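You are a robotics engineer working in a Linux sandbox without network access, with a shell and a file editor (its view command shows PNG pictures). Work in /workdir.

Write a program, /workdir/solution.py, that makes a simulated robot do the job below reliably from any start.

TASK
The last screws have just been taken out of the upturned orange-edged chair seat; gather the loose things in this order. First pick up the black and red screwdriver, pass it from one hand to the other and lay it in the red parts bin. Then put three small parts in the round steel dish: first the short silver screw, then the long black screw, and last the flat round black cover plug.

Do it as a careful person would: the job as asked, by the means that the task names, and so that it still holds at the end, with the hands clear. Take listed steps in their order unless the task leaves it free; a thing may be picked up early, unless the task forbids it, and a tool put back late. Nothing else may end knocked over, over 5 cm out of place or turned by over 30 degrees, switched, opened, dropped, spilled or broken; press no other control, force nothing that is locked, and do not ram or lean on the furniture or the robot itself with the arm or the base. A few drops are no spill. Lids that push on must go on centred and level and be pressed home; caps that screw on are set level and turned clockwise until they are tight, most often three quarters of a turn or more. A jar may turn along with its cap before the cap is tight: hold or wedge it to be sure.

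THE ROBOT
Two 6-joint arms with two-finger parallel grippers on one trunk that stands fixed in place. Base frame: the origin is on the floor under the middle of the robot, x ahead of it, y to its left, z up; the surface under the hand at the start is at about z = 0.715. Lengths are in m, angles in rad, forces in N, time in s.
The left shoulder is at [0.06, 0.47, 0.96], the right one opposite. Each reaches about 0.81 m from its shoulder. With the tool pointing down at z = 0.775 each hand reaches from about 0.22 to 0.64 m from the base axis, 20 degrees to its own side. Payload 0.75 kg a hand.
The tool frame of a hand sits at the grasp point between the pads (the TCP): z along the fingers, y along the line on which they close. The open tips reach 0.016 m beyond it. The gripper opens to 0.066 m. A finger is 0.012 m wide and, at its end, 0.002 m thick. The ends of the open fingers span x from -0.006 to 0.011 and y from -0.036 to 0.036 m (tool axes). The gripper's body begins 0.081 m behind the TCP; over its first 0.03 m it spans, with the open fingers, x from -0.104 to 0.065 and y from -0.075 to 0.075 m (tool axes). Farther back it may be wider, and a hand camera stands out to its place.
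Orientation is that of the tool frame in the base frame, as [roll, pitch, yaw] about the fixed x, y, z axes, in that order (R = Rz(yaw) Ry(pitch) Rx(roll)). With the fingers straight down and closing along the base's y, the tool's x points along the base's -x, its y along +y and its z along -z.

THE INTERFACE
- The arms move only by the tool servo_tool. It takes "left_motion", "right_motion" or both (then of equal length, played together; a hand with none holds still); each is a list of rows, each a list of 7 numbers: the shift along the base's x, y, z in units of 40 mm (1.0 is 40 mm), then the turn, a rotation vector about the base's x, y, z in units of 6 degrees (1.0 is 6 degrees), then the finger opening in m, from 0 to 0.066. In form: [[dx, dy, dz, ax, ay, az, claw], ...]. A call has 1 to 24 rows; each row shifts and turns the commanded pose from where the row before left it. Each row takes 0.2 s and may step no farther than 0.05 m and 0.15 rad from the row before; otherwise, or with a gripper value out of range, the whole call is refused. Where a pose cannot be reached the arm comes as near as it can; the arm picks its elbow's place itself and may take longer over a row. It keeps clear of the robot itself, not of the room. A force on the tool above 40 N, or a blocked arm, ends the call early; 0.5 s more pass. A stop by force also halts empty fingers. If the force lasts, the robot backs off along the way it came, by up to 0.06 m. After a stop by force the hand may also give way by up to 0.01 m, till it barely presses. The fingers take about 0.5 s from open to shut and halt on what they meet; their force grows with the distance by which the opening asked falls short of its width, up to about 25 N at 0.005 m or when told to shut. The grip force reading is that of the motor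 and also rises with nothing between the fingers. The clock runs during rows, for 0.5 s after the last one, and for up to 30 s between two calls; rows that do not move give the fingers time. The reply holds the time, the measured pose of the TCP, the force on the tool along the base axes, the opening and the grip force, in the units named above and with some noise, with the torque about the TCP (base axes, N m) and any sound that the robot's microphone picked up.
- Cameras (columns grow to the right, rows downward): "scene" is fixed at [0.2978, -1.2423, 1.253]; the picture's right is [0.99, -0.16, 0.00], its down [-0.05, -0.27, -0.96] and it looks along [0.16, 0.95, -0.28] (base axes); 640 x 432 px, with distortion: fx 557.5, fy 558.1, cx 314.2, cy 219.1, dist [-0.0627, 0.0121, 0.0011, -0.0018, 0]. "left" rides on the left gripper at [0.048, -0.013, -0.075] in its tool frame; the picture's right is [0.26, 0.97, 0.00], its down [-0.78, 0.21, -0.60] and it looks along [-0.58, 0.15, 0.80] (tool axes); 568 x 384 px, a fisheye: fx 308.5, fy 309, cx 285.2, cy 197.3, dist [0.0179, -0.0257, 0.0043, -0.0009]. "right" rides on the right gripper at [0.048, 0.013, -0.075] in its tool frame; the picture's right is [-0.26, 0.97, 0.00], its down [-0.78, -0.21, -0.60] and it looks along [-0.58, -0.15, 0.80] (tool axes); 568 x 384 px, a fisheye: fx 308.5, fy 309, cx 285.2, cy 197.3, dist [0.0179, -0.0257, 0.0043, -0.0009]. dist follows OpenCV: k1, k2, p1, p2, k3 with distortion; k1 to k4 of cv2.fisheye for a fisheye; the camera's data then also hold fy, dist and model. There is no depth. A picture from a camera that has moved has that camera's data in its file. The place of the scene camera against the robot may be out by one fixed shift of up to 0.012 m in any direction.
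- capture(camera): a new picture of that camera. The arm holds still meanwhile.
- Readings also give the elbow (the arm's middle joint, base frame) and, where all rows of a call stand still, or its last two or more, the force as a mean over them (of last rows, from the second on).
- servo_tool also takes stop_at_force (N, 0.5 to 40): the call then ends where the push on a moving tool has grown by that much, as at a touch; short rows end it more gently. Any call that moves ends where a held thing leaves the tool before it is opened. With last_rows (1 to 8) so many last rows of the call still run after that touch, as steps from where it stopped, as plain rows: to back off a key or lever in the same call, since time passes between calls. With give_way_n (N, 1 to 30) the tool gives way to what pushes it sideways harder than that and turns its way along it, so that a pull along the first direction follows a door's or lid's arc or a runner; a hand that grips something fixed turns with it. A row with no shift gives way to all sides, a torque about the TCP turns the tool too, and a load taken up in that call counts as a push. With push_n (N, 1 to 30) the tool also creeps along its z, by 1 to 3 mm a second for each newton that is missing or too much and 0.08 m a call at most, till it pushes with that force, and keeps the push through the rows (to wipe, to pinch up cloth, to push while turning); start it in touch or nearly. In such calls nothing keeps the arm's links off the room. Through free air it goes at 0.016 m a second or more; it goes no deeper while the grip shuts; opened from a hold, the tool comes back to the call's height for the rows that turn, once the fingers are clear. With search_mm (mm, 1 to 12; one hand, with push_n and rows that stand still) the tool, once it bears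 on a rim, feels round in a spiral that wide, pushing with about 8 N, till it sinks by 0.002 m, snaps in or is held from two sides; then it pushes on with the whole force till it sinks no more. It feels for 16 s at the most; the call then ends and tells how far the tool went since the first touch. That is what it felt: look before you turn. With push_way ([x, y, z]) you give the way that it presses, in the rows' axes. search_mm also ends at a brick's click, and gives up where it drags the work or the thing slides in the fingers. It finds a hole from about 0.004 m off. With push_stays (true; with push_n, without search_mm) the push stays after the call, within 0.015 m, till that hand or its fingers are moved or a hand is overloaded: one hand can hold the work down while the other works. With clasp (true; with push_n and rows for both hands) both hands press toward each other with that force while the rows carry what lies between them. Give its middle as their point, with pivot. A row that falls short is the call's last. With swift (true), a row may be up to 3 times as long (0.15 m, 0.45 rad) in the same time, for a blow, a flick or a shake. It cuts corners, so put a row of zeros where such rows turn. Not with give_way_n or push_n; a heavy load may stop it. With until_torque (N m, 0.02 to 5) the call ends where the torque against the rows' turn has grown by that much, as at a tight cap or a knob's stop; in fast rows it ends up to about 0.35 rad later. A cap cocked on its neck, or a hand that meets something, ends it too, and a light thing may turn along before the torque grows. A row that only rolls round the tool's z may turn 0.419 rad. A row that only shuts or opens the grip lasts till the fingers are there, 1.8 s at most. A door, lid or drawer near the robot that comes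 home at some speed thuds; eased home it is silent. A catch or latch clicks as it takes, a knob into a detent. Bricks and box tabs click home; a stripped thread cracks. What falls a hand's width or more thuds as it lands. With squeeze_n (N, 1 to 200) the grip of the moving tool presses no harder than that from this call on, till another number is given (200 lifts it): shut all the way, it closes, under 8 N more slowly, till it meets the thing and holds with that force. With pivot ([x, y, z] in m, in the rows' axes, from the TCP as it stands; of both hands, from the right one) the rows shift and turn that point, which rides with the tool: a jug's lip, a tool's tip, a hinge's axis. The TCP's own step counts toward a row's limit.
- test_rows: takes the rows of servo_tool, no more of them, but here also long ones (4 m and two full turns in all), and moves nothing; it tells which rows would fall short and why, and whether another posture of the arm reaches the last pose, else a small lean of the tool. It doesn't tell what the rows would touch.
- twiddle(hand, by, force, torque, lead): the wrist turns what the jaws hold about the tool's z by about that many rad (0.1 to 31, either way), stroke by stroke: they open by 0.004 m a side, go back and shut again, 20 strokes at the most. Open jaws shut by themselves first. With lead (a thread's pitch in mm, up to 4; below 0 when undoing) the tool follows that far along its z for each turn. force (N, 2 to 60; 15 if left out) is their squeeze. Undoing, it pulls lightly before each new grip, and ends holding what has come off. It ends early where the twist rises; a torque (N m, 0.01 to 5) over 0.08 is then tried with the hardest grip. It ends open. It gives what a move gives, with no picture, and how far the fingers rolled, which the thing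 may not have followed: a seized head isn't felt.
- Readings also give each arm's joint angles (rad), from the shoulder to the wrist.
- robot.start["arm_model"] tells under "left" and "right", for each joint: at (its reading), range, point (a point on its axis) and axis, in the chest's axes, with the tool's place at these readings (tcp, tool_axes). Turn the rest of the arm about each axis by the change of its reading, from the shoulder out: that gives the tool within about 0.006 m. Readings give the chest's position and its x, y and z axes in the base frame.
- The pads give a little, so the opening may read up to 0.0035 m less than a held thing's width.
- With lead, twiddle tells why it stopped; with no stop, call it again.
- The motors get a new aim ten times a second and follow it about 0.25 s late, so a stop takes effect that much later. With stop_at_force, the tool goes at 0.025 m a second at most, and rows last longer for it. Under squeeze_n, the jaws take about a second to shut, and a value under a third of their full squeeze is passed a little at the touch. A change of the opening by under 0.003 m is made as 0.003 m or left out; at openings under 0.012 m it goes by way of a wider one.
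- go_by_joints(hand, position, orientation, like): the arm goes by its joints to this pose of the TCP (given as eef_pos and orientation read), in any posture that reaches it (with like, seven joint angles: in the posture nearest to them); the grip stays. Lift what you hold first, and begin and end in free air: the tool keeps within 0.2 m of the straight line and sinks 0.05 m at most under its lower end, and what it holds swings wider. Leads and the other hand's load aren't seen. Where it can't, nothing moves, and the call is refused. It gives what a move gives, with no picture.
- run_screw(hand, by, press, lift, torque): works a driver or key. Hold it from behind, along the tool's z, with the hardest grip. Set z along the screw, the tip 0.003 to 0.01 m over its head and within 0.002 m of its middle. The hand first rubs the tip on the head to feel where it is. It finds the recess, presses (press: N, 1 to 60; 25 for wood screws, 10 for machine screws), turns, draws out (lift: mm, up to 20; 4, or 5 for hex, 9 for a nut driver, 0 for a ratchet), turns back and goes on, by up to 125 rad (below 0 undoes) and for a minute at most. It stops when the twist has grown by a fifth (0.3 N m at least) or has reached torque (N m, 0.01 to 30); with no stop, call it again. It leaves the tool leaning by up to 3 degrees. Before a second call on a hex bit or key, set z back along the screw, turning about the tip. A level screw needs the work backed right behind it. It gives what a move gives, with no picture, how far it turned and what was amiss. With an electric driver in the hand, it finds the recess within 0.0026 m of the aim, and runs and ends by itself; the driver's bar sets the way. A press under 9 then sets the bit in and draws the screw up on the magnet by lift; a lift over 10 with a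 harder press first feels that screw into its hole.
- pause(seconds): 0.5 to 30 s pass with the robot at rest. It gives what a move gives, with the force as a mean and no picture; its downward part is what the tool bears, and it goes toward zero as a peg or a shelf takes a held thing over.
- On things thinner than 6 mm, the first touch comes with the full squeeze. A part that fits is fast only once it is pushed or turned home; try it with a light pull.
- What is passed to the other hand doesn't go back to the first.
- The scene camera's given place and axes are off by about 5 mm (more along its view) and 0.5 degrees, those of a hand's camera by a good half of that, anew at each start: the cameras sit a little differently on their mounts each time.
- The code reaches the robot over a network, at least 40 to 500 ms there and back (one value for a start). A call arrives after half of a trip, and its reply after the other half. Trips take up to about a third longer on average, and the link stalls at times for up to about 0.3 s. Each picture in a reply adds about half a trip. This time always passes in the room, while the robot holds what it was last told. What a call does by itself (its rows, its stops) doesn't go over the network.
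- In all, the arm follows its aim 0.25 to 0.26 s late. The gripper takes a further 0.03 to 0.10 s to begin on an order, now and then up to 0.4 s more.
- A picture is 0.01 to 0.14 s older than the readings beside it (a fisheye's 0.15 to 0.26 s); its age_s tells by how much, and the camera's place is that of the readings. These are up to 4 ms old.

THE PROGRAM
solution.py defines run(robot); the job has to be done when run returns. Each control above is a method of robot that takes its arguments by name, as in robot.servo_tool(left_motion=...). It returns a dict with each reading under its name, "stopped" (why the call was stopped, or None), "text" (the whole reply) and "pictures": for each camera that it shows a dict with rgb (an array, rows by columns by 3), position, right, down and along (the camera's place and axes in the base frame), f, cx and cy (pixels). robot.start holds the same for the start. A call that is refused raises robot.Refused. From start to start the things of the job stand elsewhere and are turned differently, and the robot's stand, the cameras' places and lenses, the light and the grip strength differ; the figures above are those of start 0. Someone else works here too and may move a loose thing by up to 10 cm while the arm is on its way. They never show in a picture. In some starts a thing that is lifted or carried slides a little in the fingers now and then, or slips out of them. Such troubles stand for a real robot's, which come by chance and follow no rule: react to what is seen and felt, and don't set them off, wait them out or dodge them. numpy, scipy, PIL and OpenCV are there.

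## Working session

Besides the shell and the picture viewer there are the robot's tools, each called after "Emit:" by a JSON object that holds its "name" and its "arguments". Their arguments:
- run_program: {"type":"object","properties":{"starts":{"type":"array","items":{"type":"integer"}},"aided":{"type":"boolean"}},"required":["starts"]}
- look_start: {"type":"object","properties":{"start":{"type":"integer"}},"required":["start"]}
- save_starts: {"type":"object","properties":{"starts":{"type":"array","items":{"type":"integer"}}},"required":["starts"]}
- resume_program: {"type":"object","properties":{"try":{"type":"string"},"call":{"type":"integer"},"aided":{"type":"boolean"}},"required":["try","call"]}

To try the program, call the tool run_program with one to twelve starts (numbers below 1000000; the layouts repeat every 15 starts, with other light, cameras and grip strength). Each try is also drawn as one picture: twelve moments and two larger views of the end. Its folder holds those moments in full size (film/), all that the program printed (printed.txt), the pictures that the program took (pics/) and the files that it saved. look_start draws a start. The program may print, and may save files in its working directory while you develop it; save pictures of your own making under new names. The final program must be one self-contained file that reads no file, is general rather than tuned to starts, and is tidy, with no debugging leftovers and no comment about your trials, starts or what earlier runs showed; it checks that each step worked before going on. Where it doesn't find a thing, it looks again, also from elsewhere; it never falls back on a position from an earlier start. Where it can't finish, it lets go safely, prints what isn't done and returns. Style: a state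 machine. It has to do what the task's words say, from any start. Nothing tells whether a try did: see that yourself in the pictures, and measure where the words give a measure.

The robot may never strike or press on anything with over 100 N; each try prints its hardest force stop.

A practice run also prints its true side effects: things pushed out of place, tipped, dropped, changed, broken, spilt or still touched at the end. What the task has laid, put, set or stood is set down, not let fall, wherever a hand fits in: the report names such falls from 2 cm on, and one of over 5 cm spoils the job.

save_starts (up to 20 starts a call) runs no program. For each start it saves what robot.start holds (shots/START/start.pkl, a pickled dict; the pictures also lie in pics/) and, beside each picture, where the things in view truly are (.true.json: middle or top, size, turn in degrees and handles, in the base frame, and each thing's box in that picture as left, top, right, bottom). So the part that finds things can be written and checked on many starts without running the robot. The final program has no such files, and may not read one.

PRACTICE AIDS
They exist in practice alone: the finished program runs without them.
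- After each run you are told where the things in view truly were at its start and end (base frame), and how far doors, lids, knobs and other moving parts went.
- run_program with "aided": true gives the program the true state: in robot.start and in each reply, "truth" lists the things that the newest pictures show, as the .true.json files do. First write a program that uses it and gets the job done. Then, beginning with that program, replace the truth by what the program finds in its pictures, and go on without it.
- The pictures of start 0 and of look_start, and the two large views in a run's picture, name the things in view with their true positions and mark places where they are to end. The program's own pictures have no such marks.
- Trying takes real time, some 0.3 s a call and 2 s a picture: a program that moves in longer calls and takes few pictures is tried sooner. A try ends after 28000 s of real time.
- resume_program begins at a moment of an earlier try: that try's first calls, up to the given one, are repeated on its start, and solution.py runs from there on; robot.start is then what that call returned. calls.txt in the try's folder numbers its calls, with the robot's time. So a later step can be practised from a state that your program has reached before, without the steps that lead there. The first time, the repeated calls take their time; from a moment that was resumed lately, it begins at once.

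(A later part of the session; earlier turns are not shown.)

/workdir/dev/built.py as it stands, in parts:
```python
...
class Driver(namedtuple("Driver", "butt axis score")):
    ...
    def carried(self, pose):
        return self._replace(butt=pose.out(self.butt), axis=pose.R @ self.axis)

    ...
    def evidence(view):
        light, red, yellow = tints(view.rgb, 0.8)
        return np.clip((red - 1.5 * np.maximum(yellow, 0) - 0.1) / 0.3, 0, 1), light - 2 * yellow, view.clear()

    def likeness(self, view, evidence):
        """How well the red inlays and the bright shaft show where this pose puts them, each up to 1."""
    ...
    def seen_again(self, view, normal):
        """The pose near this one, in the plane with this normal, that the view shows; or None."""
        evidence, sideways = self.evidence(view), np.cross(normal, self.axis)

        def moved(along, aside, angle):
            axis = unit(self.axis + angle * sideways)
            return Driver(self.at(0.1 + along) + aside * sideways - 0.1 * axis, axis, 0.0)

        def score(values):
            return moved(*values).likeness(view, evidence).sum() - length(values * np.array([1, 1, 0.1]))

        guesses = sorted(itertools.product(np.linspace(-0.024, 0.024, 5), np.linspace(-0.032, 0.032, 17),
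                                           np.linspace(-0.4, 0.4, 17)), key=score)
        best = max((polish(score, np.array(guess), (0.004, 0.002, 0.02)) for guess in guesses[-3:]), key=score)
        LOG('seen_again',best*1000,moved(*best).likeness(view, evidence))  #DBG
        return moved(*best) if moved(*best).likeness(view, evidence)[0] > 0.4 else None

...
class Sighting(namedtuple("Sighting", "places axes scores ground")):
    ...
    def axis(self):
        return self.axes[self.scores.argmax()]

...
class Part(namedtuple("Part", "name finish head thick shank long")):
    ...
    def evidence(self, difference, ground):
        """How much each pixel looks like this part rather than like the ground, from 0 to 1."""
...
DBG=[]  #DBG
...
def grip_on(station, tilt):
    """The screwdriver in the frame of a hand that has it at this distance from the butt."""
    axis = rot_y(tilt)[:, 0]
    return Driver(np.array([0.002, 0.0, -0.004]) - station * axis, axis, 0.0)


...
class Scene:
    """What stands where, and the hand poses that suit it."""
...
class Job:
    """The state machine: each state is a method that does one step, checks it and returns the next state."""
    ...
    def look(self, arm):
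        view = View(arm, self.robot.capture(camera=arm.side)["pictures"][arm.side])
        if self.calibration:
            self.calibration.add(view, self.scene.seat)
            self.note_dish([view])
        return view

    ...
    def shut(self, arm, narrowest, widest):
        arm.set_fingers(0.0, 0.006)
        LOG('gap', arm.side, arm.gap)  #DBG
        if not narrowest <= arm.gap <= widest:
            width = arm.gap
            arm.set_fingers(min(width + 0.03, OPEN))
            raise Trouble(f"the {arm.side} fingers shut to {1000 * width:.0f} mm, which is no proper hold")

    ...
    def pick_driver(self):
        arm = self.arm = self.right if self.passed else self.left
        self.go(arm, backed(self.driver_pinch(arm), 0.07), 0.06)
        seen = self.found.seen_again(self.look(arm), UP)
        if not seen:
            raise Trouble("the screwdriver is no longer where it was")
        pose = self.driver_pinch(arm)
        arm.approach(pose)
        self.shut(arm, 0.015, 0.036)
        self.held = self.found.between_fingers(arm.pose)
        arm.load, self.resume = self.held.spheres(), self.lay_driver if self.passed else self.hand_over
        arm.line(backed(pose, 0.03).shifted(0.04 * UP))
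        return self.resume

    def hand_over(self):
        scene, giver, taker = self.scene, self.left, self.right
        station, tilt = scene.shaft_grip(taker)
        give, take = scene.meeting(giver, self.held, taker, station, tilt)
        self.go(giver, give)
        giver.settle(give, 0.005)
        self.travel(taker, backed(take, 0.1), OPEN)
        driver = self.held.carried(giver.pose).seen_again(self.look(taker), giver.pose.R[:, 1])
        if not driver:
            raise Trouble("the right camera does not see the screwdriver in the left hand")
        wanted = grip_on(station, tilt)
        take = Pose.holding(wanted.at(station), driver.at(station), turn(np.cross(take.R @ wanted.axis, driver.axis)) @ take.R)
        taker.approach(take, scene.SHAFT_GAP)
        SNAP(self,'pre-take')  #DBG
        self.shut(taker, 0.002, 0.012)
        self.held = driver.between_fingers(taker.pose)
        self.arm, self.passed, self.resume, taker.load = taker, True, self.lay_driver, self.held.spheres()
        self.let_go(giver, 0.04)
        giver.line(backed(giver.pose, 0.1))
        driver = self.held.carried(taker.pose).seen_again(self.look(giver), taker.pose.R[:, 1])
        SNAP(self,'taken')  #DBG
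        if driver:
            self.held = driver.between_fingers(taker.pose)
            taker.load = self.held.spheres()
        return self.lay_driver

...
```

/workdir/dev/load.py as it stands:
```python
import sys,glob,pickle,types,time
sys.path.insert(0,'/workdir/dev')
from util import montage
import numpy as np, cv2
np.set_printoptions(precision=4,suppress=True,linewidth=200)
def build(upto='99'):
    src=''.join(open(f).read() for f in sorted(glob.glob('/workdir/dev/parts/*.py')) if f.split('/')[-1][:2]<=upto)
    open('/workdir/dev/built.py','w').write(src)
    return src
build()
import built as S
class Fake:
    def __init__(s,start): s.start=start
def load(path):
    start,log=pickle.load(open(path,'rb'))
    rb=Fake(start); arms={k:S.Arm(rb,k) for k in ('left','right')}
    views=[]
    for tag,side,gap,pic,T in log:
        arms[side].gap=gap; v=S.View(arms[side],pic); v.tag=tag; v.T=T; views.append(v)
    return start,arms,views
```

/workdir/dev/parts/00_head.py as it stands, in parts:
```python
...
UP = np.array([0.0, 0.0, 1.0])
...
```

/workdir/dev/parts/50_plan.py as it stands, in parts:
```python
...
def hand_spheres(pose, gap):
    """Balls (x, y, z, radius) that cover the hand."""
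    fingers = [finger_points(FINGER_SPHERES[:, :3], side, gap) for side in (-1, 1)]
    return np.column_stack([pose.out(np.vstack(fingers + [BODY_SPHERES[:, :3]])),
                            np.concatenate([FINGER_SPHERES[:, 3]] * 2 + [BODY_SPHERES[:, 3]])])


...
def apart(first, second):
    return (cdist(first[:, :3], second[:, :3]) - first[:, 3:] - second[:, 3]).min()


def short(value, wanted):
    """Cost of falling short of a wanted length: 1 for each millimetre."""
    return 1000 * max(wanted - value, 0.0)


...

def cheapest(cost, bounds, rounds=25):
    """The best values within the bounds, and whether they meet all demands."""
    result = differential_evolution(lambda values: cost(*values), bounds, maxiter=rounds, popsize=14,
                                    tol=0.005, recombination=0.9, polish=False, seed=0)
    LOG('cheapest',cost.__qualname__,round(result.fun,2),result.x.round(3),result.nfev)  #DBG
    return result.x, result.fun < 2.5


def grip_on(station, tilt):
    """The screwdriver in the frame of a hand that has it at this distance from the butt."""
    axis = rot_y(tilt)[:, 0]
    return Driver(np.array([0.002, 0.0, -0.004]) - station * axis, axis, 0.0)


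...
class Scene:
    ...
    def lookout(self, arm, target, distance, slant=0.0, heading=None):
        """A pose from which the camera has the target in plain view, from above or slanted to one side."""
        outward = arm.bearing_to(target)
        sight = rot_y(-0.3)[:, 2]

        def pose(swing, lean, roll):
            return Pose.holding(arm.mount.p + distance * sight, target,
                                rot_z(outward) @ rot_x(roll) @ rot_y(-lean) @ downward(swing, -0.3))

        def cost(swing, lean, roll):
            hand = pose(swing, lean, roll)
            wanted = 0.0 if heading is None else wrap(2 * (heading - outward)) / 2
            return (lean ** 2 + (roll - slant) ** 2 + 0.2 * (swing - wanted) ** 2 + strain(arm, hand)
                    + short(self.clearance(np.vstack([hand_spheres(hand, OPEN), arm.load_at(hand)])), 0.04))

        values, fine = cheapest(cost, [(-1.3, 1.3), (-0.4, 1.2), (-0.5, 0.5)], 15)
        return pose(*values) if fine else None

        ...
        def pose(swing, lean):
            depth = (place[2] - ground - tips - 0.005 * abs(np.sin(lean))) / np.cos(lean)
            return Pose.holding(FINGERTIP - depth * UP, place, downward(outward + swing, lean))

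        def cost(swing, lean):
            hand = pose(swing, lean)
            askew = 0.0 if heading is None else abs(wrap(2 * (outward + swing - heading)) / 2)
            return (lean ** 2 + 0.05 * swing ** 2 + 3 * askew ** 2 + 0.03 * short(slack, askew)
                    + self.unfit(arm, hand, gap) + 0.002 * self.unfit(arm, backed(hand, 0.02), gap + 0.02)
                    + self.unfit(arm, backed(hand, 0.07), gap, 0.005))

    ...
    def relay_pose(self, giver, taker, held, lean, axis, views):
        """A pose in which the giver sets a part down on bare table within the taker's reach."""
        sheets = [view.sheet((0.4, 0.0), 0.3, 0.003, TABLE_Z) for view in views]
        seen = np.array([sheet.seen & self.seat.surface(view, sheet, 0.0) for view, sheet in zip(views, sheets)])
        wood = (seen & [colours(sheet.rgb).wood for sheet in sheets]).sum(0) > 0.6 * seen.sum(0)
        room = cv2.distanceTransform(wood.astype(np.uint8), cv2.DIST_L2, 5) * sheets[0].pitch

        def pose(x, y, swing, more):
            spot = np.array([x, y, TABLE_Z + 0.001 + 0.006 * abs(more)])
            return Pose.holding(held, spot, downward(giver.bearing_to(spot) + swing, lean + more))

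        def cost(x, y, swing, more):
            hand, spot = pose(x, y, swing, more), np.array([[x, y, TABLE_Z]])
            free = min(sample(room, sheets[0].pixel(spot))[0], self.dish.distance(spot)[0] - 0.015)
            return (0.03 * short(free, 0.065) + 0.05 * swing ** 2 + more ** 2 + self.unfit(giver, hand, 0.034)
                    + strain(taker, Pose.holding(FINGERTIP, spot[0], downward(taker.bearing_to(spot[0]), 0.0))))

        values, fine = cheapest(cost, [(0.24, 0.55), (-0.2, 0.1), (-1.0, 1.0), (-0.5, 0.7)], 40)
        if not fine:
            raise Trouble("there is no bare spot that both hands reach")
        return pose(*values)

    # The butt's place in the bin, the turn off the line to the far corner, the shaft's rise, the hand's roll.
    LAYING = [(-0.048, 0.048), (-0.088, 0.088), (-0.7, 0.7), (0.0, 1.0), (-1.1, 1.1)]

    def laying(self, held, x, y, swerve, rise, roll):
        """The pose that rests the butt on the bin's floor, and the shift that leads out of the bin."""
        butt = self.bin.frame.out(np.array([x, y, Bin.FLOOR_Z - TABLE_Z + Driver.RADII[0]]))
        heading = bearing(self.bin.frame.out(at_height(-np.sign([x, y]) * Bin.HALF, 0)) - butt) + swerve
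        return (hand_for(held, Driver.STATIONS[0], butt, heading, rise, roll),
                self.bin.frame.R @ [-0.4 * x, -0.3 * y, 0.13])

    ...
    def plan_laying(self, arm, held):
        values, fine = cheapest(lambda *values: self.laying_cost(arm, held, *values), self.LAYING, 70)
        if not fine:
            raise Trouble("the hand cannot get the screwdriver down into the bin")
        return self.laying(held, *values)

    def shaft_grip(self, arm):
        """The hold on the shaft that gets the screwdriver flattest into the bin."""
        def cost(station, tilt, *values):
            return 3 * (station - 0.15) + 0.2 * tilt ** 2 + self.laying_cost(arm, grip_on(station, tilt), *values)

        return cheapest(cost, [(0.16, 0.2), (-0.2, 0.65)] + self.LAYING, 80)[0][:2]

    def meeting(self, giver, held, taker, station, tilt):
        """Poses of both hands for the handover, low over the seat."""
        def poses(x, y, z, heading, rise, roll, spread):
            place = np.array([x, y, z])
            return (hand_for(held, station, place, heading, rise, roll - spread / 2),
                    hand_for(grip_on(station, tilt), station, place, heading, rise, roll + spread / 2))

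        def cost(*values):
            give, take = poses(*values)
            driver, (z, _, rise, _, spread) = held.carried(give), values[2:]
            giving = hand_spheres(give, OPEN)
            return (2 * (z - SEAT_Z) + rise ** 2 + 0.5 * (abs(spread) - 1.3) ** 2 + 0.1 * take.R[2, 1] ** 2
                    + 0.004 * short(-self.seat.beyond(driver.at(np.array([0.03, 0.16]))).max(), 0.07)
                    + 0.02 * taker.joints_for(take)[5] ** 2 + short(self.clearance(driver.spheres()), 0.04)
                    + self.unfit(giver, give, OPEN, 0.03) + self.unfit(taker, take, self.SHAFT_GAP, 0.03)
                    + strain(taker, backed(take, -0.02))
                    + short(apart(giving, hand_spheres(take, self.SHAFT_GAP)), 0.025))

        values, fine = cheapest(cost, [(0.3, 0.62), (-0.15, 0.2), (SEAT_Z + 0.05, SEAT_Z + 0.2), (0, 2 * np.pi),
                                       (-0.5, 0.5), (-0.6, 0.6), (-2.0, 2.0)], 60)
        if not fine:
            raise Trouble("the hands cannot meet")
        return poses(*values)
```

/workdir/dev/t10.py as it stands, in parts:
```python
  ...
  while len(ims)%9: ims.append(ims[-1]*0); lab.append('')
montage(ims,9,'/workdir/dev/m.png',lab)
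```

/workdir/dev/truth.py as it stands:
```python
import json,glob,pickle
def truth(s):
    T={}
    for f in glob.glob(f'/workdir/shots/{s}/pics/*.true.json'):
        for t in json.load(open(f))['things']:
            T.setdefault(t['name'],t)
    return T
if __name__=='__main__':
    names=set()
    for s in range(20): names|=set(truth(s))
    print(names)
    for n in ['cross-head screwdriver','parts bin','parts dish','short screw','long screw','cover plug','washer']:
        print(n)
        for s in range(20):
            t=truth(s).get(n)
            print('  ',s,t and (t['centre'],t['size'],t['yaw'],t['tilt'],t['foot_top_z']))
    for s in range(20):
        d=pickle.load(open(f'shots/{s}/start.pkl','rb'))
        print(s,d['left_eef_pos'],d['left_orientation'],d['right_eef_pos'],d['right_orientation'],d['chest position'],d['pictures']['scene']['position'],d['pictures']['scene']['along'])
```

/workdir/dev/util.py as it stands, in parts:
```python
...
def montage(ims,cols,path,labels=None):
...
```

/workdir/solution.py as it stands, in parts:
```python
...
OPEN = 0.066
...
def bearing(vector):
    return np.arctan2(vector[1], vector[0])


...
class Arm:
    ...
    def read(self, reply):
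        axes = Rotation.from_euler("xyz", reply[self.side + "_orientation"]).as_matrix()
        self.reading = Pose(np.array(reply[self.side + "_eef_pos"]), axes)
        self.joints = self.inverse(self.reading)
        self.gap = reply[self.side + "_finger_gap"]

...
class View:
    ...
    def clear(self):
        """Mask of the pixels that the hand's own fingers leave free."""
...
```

```bash
cd /workdir/dev && python - <<'EOF'
p='/workdir/dev/parts/50_plan.py'; s=open(p).read()
a=s.index('def cheapest'); b=s.index('def grip_on')
s=s[:a]+'''def cheapest(cost, *ranges, rounds=25):
    """The best values within any of these sets of bounds, and whether they meet all demands."""
    result = min((differential_evolution(lambda values: cost(*values), bounds, maxiter=rounds, popsize=14, tol=0.005,
                                         recombination=0.9, polish=False, seed=0) for bounds in ranges),
                 key=lambda result: result.fun)
    LOG('cheapest',cost.__qualname__,round(result.fun,2),result.x.round(3),result.nfev)  #DBG
    return result.x, result.fun < 3


'''+s[b:]
s=s.replace("0.5)], 15)","0.5)], rounds=15)").replace("0.7)], 40)","0.7)], rounds=40)").replace("2.0)], 60)","2.0)], rounds=60)")
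s=s.replace("    LAYING = [(-0.048, 0.048), (-0.088, 0.088), (-0.7, 0.7), (0.0, 1.0), (-1.1, 1.1)]",
"""    LAYINGS = [[x, y, (-0.4, 0.4), (0.0, 1.0), (-1.3, 1.3)]
               for x in ((-0.046, -0.001), (0.001, 0.046)) for y in ((-0.086, -0.06), (0.06, 0.086))]""")
s=s.replace("self.LAYING, 70)","*self.LAYINGS, rounds=35)").replace("[(0.16, 0.2), (-0.2, 0.65)] + self.LAYING, 80)","*([(0.17, 0.2), (-0.2, 0.65)] + bounds for bounds in self.LAYINGS), rounds=40)")
s=s.replace("""            giving = hand_spheres(give, OPEN)
""","""            between = apart(hand_spheres(give, OPEN), hand_spheres(take, self.SHAFT_GAP))
""").replace("short(apart(giving, hand_spheres(take, self.SHAFT_GAP)), 0.025))","short(between, 0.014) + 0.02 * short(between, 0.03))")
open(p,'w').write(s)
EOF
cat > dbg.py <<'EOF'


import pickle as _pk, time as _tm, traceback as _tb
np.set_printoptions(precision=4, suppress=True, linewidth=200)
_F = {}
def LOG(*a):
    if 'f' not in _F: _F['f'] = open('log.txt', 'w')
    print(f"[{_F.get('n',0)} {_F.get('t',0):.0f}]", *a, file=_F['f'], flush=True)
def SNAP(job, tag):
    if not SNAPS: return
    r = job.robot.capture(camera='scene')
    name = {'screwdriver': 'cross-head screwdriver', 'short silver screw': 'short screw', 'long black screw': 'long screw', 'cover plug': 'cover plug'}[job.todo[0].name]
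    T = [(t['centre'], t['yaw'], t['tilt'], t['foot_top_z']) for t in r.get('truth', []) if t['name'] == name]
    ex = ''
    if isinstance(job.held, Driver):
        d = job.held.carried(job.arm.pose); ex = (d.place, round(np.degrees(bearing(d.axis))), round(np.degrees(np.arcsin(d.axis[2]))))
    LOG('SNAP', tag, 'tcp', job.arm.pose.p, 'gap', job.arm.gap, 'true', T, 'believed', ex)
class _Spy:
    def __init__(s, robot): s.r, s.start, s.Refused = robot, robot.start, robot.Refused
    def __getattr__(s, k):
        def call(**kw):
            r = getattr(s.r, k)(**kw); _F['n'] = _F.get('n', 0) + 1; _F['t'] = r.get('time', _F.get('t', 0))
            if k == 'servo_tool':
                side = 'left' if 'left_motion' in kw else 'right'
                extra = [l for l in r['text'].split('\n') if l and not l.startswith(('left_', 'right_', 'time', 'chest'))]
                _F.setdefault('calls', []).append((_F['n'], side, kw, {a: b for a, b in r.items() if a not in ('pictures',)}))
                if r['stopped'] or any(w in ' '.join(extra) for w in ('reach', 'ound', 'thud')): LOG('!!', r['stopped'], extra, r[side + '_contact_force'])
            return r
        return call
def run(robot):
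    _F.clear()
    job = Job(_Spy(robot)); t = _tm.process_time()
    try: job.run()
    except SystemExit: pass
    except Exception: LOG(_tb.format_exc()); print(_tb.format_exc()[-600:])
    LOG('END cpu', round(_tm.process_time() - t), [(a.error * 1000).round(1) for a in job.arms])
    views = job.calibration.views if job.calibration else []
    _pk.dump(dict(start=robot.start, calls=_F.get('calls'), arms={a.side: (a.error, tuple(a.mount)) for a in job.arms},
                  views=[(v.arm.side, {k: (tuple(x) if k == 'camera' else x) for k, x in v.__dict__.items() if k not in ('arm', 'patterns')}) for v in views]), open('dump.pkl', 'wb'))
EOF
cat > mk.py <<'EOF'
import glob,sys,re
src=''.join(open(f).read() for f in sorted(glob.glob('/workdir/dev/parts/*.py')))
if sys.argv[1]=='final':
    src=''.join(l for l in src.splitlines(True) if '#DBG' not in l)
else:
    src+=open('/workdir/dev/dbg.py').read()+'SNAPS=%s\n'%(sys.argv[1]=='snap')
    for f in sys.argv[2:]: src+=open(f).read()
compile(src,'s','exec'); open('/workdir/solution.py','w').write(src)
EOF
python mk.py snap; (python t11.py 0 1 2 > o1.txt 2>&1 & sleep 2; python t11.py 5 10 14 > o2.txt 2>&1; wait); cat o1.txt o2.txt | sed 's/Scene.//; s/.<locals>.cost//'
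```

```text
0 bin dist 0.66 rel yaw -84
    pinch 0.36 [0.495 0.43 ] 448
    shaft_grip 1.16 [ 0.193  0.198  0.045  0.085  0.036  0.611 -0.693] 4018
    meeting 0.3 [ 0.402  0.08   0.858  3.44  -0.12   0.192 -1.703] 5488
    t 12
1 bin dist 0.74 rel yaw 94
    pinch 0.29 [0.432 0.397] 448
    shaft_grip 1.66 [ 0.2    0.477  0.003  0.086 -0.001  0.775  1.035] 4018
    meeting 0.13 [ 0.41   0.064  0.851  3.986 -0.076  0.292 -1.232] 5978
    t 12
2 bin dist 0.62 rel yaw 3
    pinch 0.24 [0.575 0.353] 420
    shaft_grip 0.59 [ 0.17   0.396 -0.045  0.086 -0.067  0.299  0.456] 4018
    meeting 0.39 [ 0.377  0.081  0.854  3.888 -0.078  0.134 -1.605] 5978
    t 13
5 bin dist 0.65 rel yaw 38
    pinch 0.31 [0.609 0.383] 448
    shaft_grip 0.66 [ 0.18   0.416 -0.046  0.086 -0.07   0.312  0.53 ] 4018
    meeting 0.34 [ 0.373  0.083  0.855  3.889 -0.064  0.15  -1.574] 5586
    t 12
10 bin dist 0.65 rel yaw 101
    pinch 0.04 [0.4   0.177] 476
    shaft_grip 1.05 [ 0.189  0.212 -0.045 -0.085  0.037  0.577 -0.612] 4018
    meeting 0.23 [ 0.344  0.124  0.855  3.355 -0.048 -0.061 -1.4  ] 5586
    t 12
14 bin dist 0.55 rel yaw 139
    pinch 0.72 [0.592 0.669] 588
    shaft_grip 0.71 [ 0.173  0.234 -0.045 -0.085  0.019  0.413 -0.249] 4018
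    meeting 21.68 [ 0.469 -0.003  0.884  3.695 -0.194  0.26  -1.923] 2450
    the hands cannot meet
    t 10
```

Emit:
{"name": "run_program", "arguments": {"starts": [0,13], "aided": true}}

```text
start 0: the program ran to its end; ended at 135 s after 42 calls; force stops 0; side effects: screwdriver is still touched; picture: runs/007_start0/film.png
truly, at the start (base frame, m): cross-head screwdriver middle [0.61, 0.218, 0.808], turned -172.0 degrees; parts bin middle [0.678, -0.238, 0.777], turned -153.0 degrees; short screw middle [0.444, 0.15, 0.802], turned -90.0 degrees; parts dish middle [0.358, -0.21, 0.727], turned 178.0 degrees; long screw middle [0.463, 0.03, 0.8], turned -90.0 degrees; cover plug middle [0.323, -0.032, 0.719], turned -94.0 degrees; front left wheel pair middle [0.45, 0.868, 0.964], turned to 0.0 degrees (shut 0.0, open 360.0); castor middle [0.473, 0.884, 0.965], turned -70.0 degrees; front right wheel pair middle [0.366, 0.982, 0.964], turned to 0.0 degrees (shut 0.0, open 360.0); castor middle [0.393, 0.975, 0.965], turned -120.0 degrees; washer middle [0.344, -0.3, 0.716], turned -90.0 degrees; front right castor hole middle [0.687, 0.853, 0.981], turned to 0.0 degrees (shut 0.0, open 360.0)
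truly, at the end (base frame, m): cross-head screwdriver middle [0.455, 0.141, 0.859], turned -130.0 degrees; parts bin middle [0.678, -0.238, 0.777], turned -153.0 degrees; parts dish middle [0.358, -0.21, 0.727], turned 178.0 degrees; long screw middle [0.463, 0.03, 0.8], turned -90.0 degrees; cover plug middle [0.323, -0.032, 0.719], turned -94.0 degrees; front right armrest hole middle [0.402, 0.054, 0.787], slid to -0.0 (shut 0.0, open 0.0); back left armrest hole middle [0.566, 0.322, 0.787], slid to -0.0 (shut 0.0, open 0.0); chair seat middle [0.628, 0.16, 0.763], turned -90.0 degrees; back right plate hole middle [0.712, 0.092, 0.787], slid to -0.0 (shut 0.0, open 0.0); washer middle [0.344, -0.3, 0.716], turned -90.0 degrees; swivel seat middle [0.559, 0.288, 0.438], turned to 0.0 degrees (shut 0.0, open 360.0)
truly, parts that move: front left wheel pair turns from 0 (shut) to 360 (open) degrees: 0 at the start, 0 to 0 on the way, 0 at the end; front right wheel pair turns from 0 (shut) to 360 (open) degrees: 0 at the start, 0 to 0 on the way, 0 at the end; front right castor hole turns from 0 (shut) to 360 (open) degrees: 0 at the start, 0 to 0 on the way, 0 at the end; front left armrest hole slides from 0 (shut) to 0 (open) mm: -0 at the start, -0 to -0 on the way, -0 at the end; front right plate hole slides from 0 (shut) to 0 (open) mm: -0 at the start, -0 to -0 on the way, -0 at the end; front right armrest hole slides from 0 (shut) to 0 (open) mm: -0 at the start, -0 to -0 on the way, -0 at the end; back right armrest hole slides from 0 (shut) to 0 (open) mm: -0 at the start, -0 to -0 on the way, -0 at the end; front left plate hole slides from 0 (shut) to 0 (open) mm: -0 at the start, -0 to -0 on the way, -0 at the end
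hand_over: the right camera does not see the screwdriver in the left hand

start 13: the program ran to its end; ended at 142 s after 46 calls; force stops 0; side effects: screwdriver is still touched; picture: runs/007_start13/film.png
truly, at the start (base frame, m): cross-head screwdriver middle [0.557, 0.268, 0.808], turned -172.0 degrees; parts bin middle [0.639, -0.237, 0.777], turned 139.0 degrees; short screw middle [0.391, 0.2, 0.802], turned -90.0 degrees; parts dish middle [0.32, -0.159, 0.727], turned 67.0 degrees; long screw middle [0.41, 0.08, 0.8], turned -90.0 degrees; cover plug middle [0.268, 0.033, 0.719], turned -166.0 degrees; front left wheel pair middle [0.4, 0.918, 0.964], turned to 0.0 degrees (shut 0.0, open 360.0); castor middle [0.423, 0.934, 0.965], turned -70.0 degrees; castor middle [0.343, 1.025, 0.965], turned -120.0 degrees; front right wheel pair middle [0.316, 1.032, 0.964], turned to 0.0 degrees (shut 0.0, open 360.0); front right castor hole middle [0.637, 0.903, 0.981], turned to 0.0 degrees (shut 0.0, open 360.0); washer middle [0.291, -0.25, 0.716], turned -90.0 degrees
truly, at the end (base frame, m): cross-head screwdriver middle [0.422, 0.119, 0.861], turned -166.0 degrees; parts bin middle [0.639, -0.237, 0.777], turned 139.0 degrees; short screw middle [0.391, 0.2, 0.802], turned -90.0 degrees; parts dish middle [0.32, -0.159, 0.727], turned 67.0 degrees; long screw middle [0.41, 0.08, 0.8], turned -90.0 degrees; cover plug middle [0.268, 0.033, 0.719], turned -166.0 degrees; front right armrest hole middle [0.349, 0.104, 0.787], slid to -0.0 (shut 0.0, open 0.0); chair seat middle [0.575, 0.21, 0.763], turned -90.0 degrees; back right plate hole middle [0.659, 0.142, 0.787], slid to -0.0 (shut 0.0, open 0.0); back left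 armrest hole middle [0.513, 0.372, 0.787], slid to -0.0 (shut 0.0, open 0.0); washer middle [0.291, -0.25, 0.716], turned -90.0 degrees
truly, parts that move: front left wheel pair turns from 0 (shut) to 360 (open) degrees: 0 at the start, 0 to 0 on the way, 0 at the end; front right wheel pair turns from 0 (shut) to 360 (open) degrees: 0 at the start, 0 to 0 on the way, 0 at the end; front right castor hole turns from 0 (shut) to 360 (open) degrees: 0 at the start, 0 to 0 on the way, 0 at the end; front left plate hole slides from 0 (shut) to 0 (open) mm: -0 at the start, -0 to -0 on the way, -0 at the end; front right plate hole slides from 0 (shut) to 0 (open) mm: -0 at the start, -0 to -0 on the way, -0 at the end; front left armrest hole slides from 0 (shut) to 0 (open) mm: -0 at the start, -0 to -0 on the way, -0 at the end; back right armrest hole slides from 0 (shut) to 0 (open) mm: -0 at the start, -0 to -0 on the way, -0 at the end; front right armrest hole slides from 0 (shut) to 0 (open) mm: -0 at the start, -0 to -0 on the way, -0 at the end
hand_over: the right fingers shut to 1 mm, which is no proper hold
```

```bash
cd /workdir && for s in 0 13; do sed 's/Scene.//; s/.<locals>.cost//' runs/007_start$s/log.txt | cut -c1-230; done; ls runs/007_start0/pics | tail -8; cat > dev/pics.py <<'EOF'
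import sys,glob; sys.path.insert(0,'/workdir/dev')
from util import *
ims=[];lab=[]
for a in sys.argv[1:]:
    d,sl=a.split('@'); fs=sorted(glob.glob(f'/workdir/runs/{d}/pics/*.png'))
    for q in sl.split(','):
        for f in (eval(f'fs[{q}]') if ':' in q else [fs[int(q)]]): ims.append(np.array(Image.open(f).convert('RGB'))); lab.append(d+' '+str(fs.index(f))+' '+f.split('/')[-1])
montage(ims,3,'/workdir/dev/m.png',lab)
EOF
python dev/pics.py 007_start0@-3: 007_start13@-3:
```

```text
[0 0] STATE survey
[24 51] STATE find_containers
[24 51] STATE find_driver
[24 51] cheapest lookout 0.14 [ 0.034  0.376 -0.004] 672
[27 72] STATE pick_driver
[27 72] cheapest pinch 0.32 [0.493 0.408] 420
[29 77] seen_again [ -3.8036  -7.8135 -49.6309] [0.6022 0.    ]
[29 77] cheapest pinch 0.32 [0.493 0.407] 420
[30 81] approach 0.03 [0.1 0.1 0.2]
[31 84] approach 0.01 [-1.4 -0.2 -0.9]
[32 86] approach 0.0 [ 0.3 -0.4 -0.3]
[33 91] gap left 0.0316
[34 93] STATE hand_over
[34 93] cheapest shaft_grip 1.26 [ 0.2    0.636 -0.041  0.086 -0.027  0.65  -0.655] 4018
[34 93] cheapest meeting 0.13 [ 0.402  0.08   0.851  4.033 -0.068  0.274 -1.247] 5978
[42 134] seen_again [-2.8055 -1.8831 47.734 ] [0.3784 0.7856]
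[42 134] STATE recover
[42 134] END cpu 28 [array([-11.5,   1.1,  -3.4,   4.3,  41.3,  26.6,   1.2,  -0.2,   0.7,  -1.7,   3.3,   3.1,  -1.6]), array([ -1.3,  -1.4,   2.5,  45.2, -46.7,  -3.6,  -1.2,   0.2,   0.1, -10. ,  -1.3,  -1.1,  -0.1])]
[0 0] STATE survey
[24 55] STATE find_containers
[24 55] STATE find_driver
[24 55] cheapest lookout 0.05 [ 0.051  0.228 -0.006] 672
[27 77] STATE pick_driver
[27 77] cheapest pinch 0.04 [0.457 0.169] 476
[29 82] seen_again [ -3.226   -8.0078 -46.7791] [0.7017 0.    ]
[29 82] cheapest pinch 0.04 [0.455 0.168] 504
[30 86] approach 0.03 [ 0.6 -1.6  0.6]
[31 89] approach 0.01 [-1.   0.   0.9]
[32 91] approach 0.0 [-1.4  0.7 -2.3]
[33 93] approach + [ 1.9 -0.6  0.7]
[34 94] approach + [-1.3 -0.4 -1. ]
[35 98] gap left 0.0312
[36 101] STATE hand_over
[36 101] cheapest shaft_grip 0.95 [ 0.17   0.357  0.046 -0.085 -0.021  0.509  0.468] 4018
[36 101] cheapest meeting 0.17 [ 0.373  0.104  0.854  3.398 -0.041  0.137 -1.452] 5390
[40 126] seen_again [-2.3983  0.6294 23.0305] [0.4834 0.6965]
[41 130] approach 0.03 [-1.2 -3.2  0.9]
[42 133] approach 0.01 [ 1.8  0.4 -0.4]
[43 135] approach 0.0 [-1.3  0.3 -0.8]
[44 135] SNAP pre-take tcp [0.476  0.1357 0.866 ] gap 0.0312 true [([0.422, 0.118, 0.861], -165.0, 50, [0.834, 0.888])] believed (array([0.424 , 0.1171, 0.8592]), -165, -3)
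[45 140] gap right 0.0009
[46 142] STATE recover
[46 142] END cpu 28 [array([ -4.4,  -0.7,   0.6,  -0.6,  28.5, -65. ,   3.8,  -0.7,  -0.8,   5.2,  -0.4,   0.9,   0.2]), array([ 25.3,   2.4,  -7.2, -66.5, -39.9, -60.2,  -3.8,   0.7,  -1.2,  -1.9,  -1.4,   3.1,   0.3])]
031_right.json
031_right.png
035_left.json
035_left.png
038_left.json
038_left.png
057_right.json
057_right.png
```

View /workdir/dev/m.png

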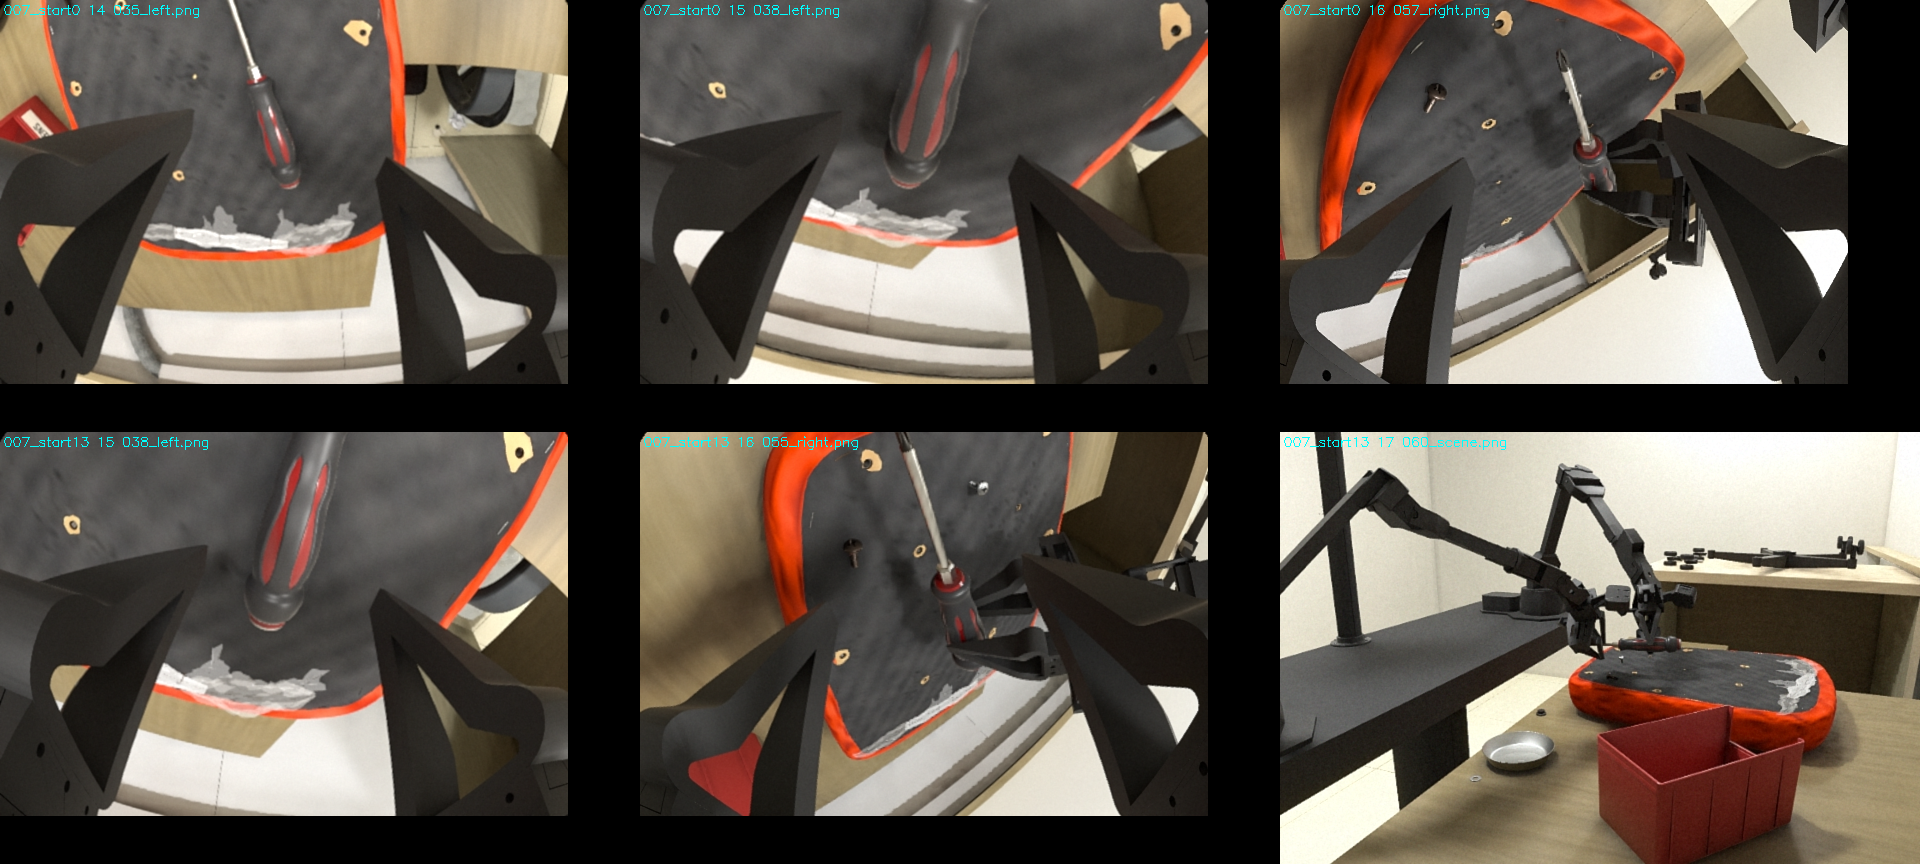

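```bash
cd /workdir/dev && cat > ed.py <<'EOF'
import glob
def sub(n,*pairs):
    p=glob.glob(f'/workdir/dev/parts/{n}*.py')[0]; s=open(p).read()
    for a,b in zip(pairs[::2],pairs[1::2]):
        assert s.count(a)>=1,('missing',a)
        s=s.replace(a,b)
    open(p,'w').write(s)
def between(n,a,b,new):
    p=glob.glob(f'/workdir/dev/parts/{n}*.py')[0]; s=open(p).read()
    i=s.index(a); j=s.index(b,i+1) if b else len(s)
    open(p,'w').write(s[:i]+new+s[j:])
EOF
python - <<'EOF'
from ed import *
sub('50',"[0.002, 0.0, -0.004]","[0.002, 0.0, 0.002]")
sub('40',"if moved(*best).likeness(view, evidence)[0] > 0.4 else","if (moved(*best).likeness(view, evidence) > [0.1, 0.35]).all() else")
sub('60',"self.shut(taker, 0.002, 0.012)","self.shut(taker, 0.0006, 0.012)",
'''        seen = self.found.seen_again(self.look(arm), UP)
        if not seen:
''','''        view = self.look(arm)
        LOG('still there',self.found.likeness(view, Driver.evidence(view)))  #DBG
        if self.found.likeness(view, Driver.evidence(view)).max() < 0.35:
''')
EOF
python mk.py snap
cat > lg.sh <<'EOF'
#!/bin/bash
# lg.sh run from-pattern
sed 's/Scene.//; s/.<locals>.cost//; s/.<locals>.<lambda>//; s/array//g; s/np.float[0-9]*//g; s/  */ /g' /workdir/runs/$1/log.txt | sed -n "/${2:-STATE}/,\$p" | grep -v "${3:-lookout}" | cut -c1-220
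EOF
chmod +x lg.sh
```

```text
(no output)
```

Emit:
{"name": "run_program", "arguments": {"starts": [0,13], "aided": true}}

```text
start 0: the program ran to its end; ended at 191 s after 58 calls; force stops 0; side effects: cross-head screwdriver was let fall 5 cm into its place; picture: runs/008_start0/film.png
truly, at the start (base frame, m): cross-head screwdriver middle [0.61, 0.218, 0.808], turned -172.0 degrees; parts bin middle [0.678, -0.238, 0.777], turned -153.0 degrees; short screw middle [0.444, 0.15, 0.802], turned -90.0 degrees; parts dish middle [0.358, -0.21, 0.727], turned 178.0 degrees; long screw middle [0.463, 0.03, 0.8], turned -90.0 degrees; cover plug middle [0.323, -0.032, 0.719], turned -94.0 degrees; front left wheel pair middle [0.45, 0.868, 0.964], turned to 0.0 degrees (shut 0.0, open 360.0); castor middle [0.473, 0.884, 0.965], turned -70.0 degrees; front right wheel pair middle [0.366, 0.982, 0.964], turned to 0.0 degrees (shut 0.0, open 360.0); castor middle [0.393, 0.975, 0.965], turned -120.0 degrees; washer middle [0.344, -0.3, 0.716], turned -90.0 degrees; front right castor hole middle [0.687, 0.853, 0.981], turned to 0.0 degrees (shut 0.0, open 360.0)
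truly, at the end (base frame, m): cross-head screwdriver middle [0.682, -0.266, 0.78], turned -97.0 degrees; parts bin middle [0.681, -0.238, 0.778], turned -154.0 degrees; short screw middle [0.444, 0.15, 0.802], turned -90.0 degrees; parts dish middle [0.358, -0.21, 0.727], turned 178.0 degrees; long screw middle [0.463, 0.03, 0.8], turned -90.0 degrees; cover plug middle [0.323, -0.032, 0.719], turned -94.0 degrees; front left armrest hole middle [0.402, 0.266, 0.787], slid to -0.0001 (shut 0.0, open 0.0); front right plate hole middle [0.492, 0.092, 0.787], slid to -0.0001 (shut 0.0, open 0.0); washer middle [0.344, -0.3, 0.716], turned -90.0 degrees; chair seat middle [0.628, 0.16, 0.763], turned -90.0 degrees; front left wheel pair middle [0.45, 0.868, 0.964], turned to 0.0 degrees (shut 0.0, open 360.0); castor middle [0.473, 0.884, 0.965], turned -70.0 degrees
truly, parts that move: front left wheel pair turns from 0 (shut) to 360 (open) degrees: 0 at the start, 0 to 0 on the way, 0 at the end; front right wheel pair turns from 0 (shut) to 360 (open) degrees: 0 at the start, 0 to 0 on the way, 0 at the end; front right castor hole turns from 0 (shut) to 360 (open) degrees: 0 at the start, 0 to 0 on the way, 0 at the end; front left armrest hole slides from 0 (shut) to 0 (open) mm: -0 at the start, -0.1 to -0 on the way, -0.1 at the end; front right plate hole slides from 0 (shut) to 0 (open) mm: -0 at the start, -0.1 to -0 on the way, -0.1 at the end; front right armrest hole slides from 0 (shut) to 0 (open) mm: -0 at the start, -0.1 to -0 on the way, -0.1 at the end; back right armrest hole slides from 0 (shut) to 0 (open) mm: -0 at the start, -0 to -0 on the way, -0 at the end; front left plate hole slides from 0 (shut) to 0 (open) mm: -0 at the start, -0 to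 -0 on the way, -0 at the end
lay_driver: the right arm stopped short (stopped in row 11 (right hand): the held thing left the tool; the commanded pose is now the measured one)

start 13: the program ran to its end; ended at 161 s after 50 calls; force stops 0; side effects: cross-head screwdriver was let fall 5 cm into its place; picture: runs/008_start13/film.png
truly, at the start (base frame, m): cross-head screwdriver middle [0.557, 0.268, 0.808], turned -172.0 degrees; parts bin middle [0.639, -0.237, 0.777], turned 139.0 degrees; short screw middle [0.391, 0.2, 0.802], turned -90.0 degrees; parts dish middle [0.32, -0.159, 0.727], turned 67.0 degrees; long screw middle [0.41, 0.08, 0.8], turned -90.0 degrees; cover plug middle [0.268, 0.033, 0.719], turned -166.0 degrees; front left wheel pair middle [0.4, 0.918, 0.964], turned to 0.0 degrees (shut 0.0, open 360.0); castor middle [0.423, 0.934, 0.965], turned -70.0 degrees; castor middle [0.343, 1.025, 0.965], turned -120.0 degrees; front right wheel pair middle [0.316, 1.032, 0.964], turned to 0.0 degrees (shut 0.0, open 360.0); front right castor hole middle [0.637, 0.903, 0.981], turned to 0.0 degrees (shut 0.0, open 360.0); washer middle [0.291, -0.25, 0.716], turned -90.0 degrees
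truly, at the end (base frame, m): cross-head screwdriver middle [0.631, -0.009, 0.803], turned 97.0 degrees; parts bin middle [0.64, -0.239, 0.778], turned 138.0 degrees; short screw middle [0.391, 0.2, 0.802], turned -90.0 degrees; parts dish middle [0.32, -0.159, 0.727], turned 67.0 degrees; long screw middle [0.41, 0.08, 0.8], turned -90.0 degrees; cover plug middle [0.268, 0.033, 0.719], turned -166.0 degrees; front left plate hole middle [0.439, 0.278, 0.787], slid to -0.0001 (shut 0.0, open 0.0); washer middle [0.291, -0.25, 0.716], turned -90.0 degrees; front right plate hole middle [0.439, 0.142, 0.787], slid to -0.0001 (shut 0.0, open 0.0); front right armrest hole middle [0.349, 0.104, 0.787], slid to -0.0001 (shut 0.0, open 0.0); chair seat middle [0.575, 0.21, 0.763], turned -90.0 degrees
truly, parts that move: front left wheel pair turns from 0 (shut) to 360 (open) degrees: 0 at the start, 0 to 0 on the way, 0 at the end; front right wheel pair turns from 0 (shut) to 360 (open) degrees: 0 at the start, 0 to 0 on the way, 0 at the end; front right castor hole turns from 0 (shut) to 360 (open) degrees: 0 at the start, 0 to 0 on the way, 0 at the end; front left plate hole slides from 0 (shut) to 0 (open) mm: -0 at the start, -0.1 to -0 on the way, -0.1 at the end; front right plate hole slides from 0 (shut) to 0 (open) mm: -0 at the start, -0.1 to -0 on the way, -0.1 at the end; front left armrest hole slides from 0 (shut) to 0 (open) mm: -0 at the start, -0 to -0 on the way, -0 at the end; back right armrest hole slides from 0 (shut) to 0 (open) mm: -0 at the start, -0 to -0 on the way, -0 at the end; front right armrest hole slides from 0 (shut) to 0 (open) mm: -0 at the start, -0.1 to -0 on the way, -0.1 at the end
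lay_driver: the right arm stopped short (stopped in row 16 (right hand): the held thing left the tool; the commanded pose is now the measured one)
```

```bash
cd /workdir && dev/lg.sh 008_start0 hand_over approach; dev/lg.sh 008_start13 hand_over approach; python dev/pics.py 008_start0@-3: 008_start13@-3:
```

```text
[34 93] STATE hand_over
[34 93] cheapest shaft_grip 1.18 [ 0.2 0.596 -0.046 0.086 -0.038 0.61 -0.618] 4018
[34 93] cheapest meeting 0.13 [ 0.399 0.089 0.847 3.999 -0.1 0.271 -1.225] 5978
[42 134] seen_again [ -3.1761 3.5378 -17.2642] [0.3596 0.7951]
[46 144] SNAP pre-take tcp [0.4847 0.1973 0.8641] gap 0.0316 true [([0.455, 0.147, 0.856], -132.0, 51, [0.822, 0.89])] believed (([0.4519, 0.1515, 0.854 ]), -131, -6)
[47 148] gap right 0.0027
[50 156] seen_again [ 12.6787 -31.7988 261.0544] [0.6118 0. ]
[51 156] SNAP taken tcp [0.3983 0.0932 0.8481] gap 0.0027 true [([0.447, 0.152, 0.833], -126.0, 45, [0.784, 0.883])] believed (([0.4511, 0.1561, 0.8568]), -130, -7)
[51 156] STATE lay_driver
[51 156] cheapest plan_laying 0.98 [-0.045 0.085 -0.04 0.613 -0.601] 2520
[56 185] SNAP over bin tcp [ 0.6129 -0.1893 0.9731] gap 0.0015 true [([0.639, -0.185, 0.907], -139.0, 99, [0.791, 1.024])] believed (([ 0.6691, -0.2279, 0.9264]), 145, 34)
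[58 191] !! stopped in row 11 (right hand): the held thing left the tool; the commanded pose is now the measured one ["right joints allow a turn about the tool's z of: [1.745, -4.189]", 'stopped in row 11 (right hand): t
[58 191] STATE recover
[58 191] END cpu 35 [([-10.5, 3.3, -7.4, 2.4, 42.2, 25.5, 1.2, 0.1, 0.6, -0.5, 4.1, 4.3, -2.9]), ([ -2.1, -1.3, 3.6, 45.4, -47.7, -3.3, -1.2, -0.1, 0.3, -8.9, -1.5, -1. , -0.4])]
[35 100] STATE hand_over
[35 100] cheapest shaft_grip 0.9 [ 0.171 0.365 0.046 -0.086 -0.032 0.477 0.413] 4018
[35 100] cheapest meeting 0.16 [ 0.399 0.097 0.851 3.406 -0.033 -0.011 -1.324] 5978
[39 124] seen_again [-1.1076 2.1357 23.8501] [0.5553 0.682 ]
[43 134] SNAP pre-take tcp [0.5054 0.1294 0.8601] gap 0.0318 true [([0.449, 0.113, 0.858], -165.0, 37, [0.832, 0.883])] believed (([0.4502, 0.1103, 0.8532]), -165, -2)
[44 138] gap right 0.0021
[47 145] seen_again [ 7.8809 -28.2295 308.6651] [0.7144 0. ]
[48 145] SNAP taken tcp [0.401 0.099 0.8554] gap 0.0021 true [([0.444, 0.121, 0.842], -152.0, 31, [0.784, 0.899])] believed (([0.4508, 0.1125, 0.8554]), -165, -1)
[48 145] STATE lay_driver
[48 145] cheapest plan_laying 0.83 [ 0.043 -0.086 -0.024 0.492 0.44 ] 2520
[50 161] !! stopped in row 16 (right hand): the held thing left the tool; the commanded pose is now the measured one ["right joints allow a turn about the tool's z of: [3.665, -2.269]", 'stopped in row 16 (right hand): t
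[50 161] STATE recover
[50 161] END cpu 35 [([ -5. , 2. , -3.5, 0. , 30.3, -63.8, 3.6, -1.7, -0.7, 1.7, -0.3, 1. , 1.4]), ([ 26.3, 1.5, -6.4, -66.4, -39. , -60.1, -3.6, 1.7, -2.1, -3. , -1.3, 2.2, -0.1])]
```

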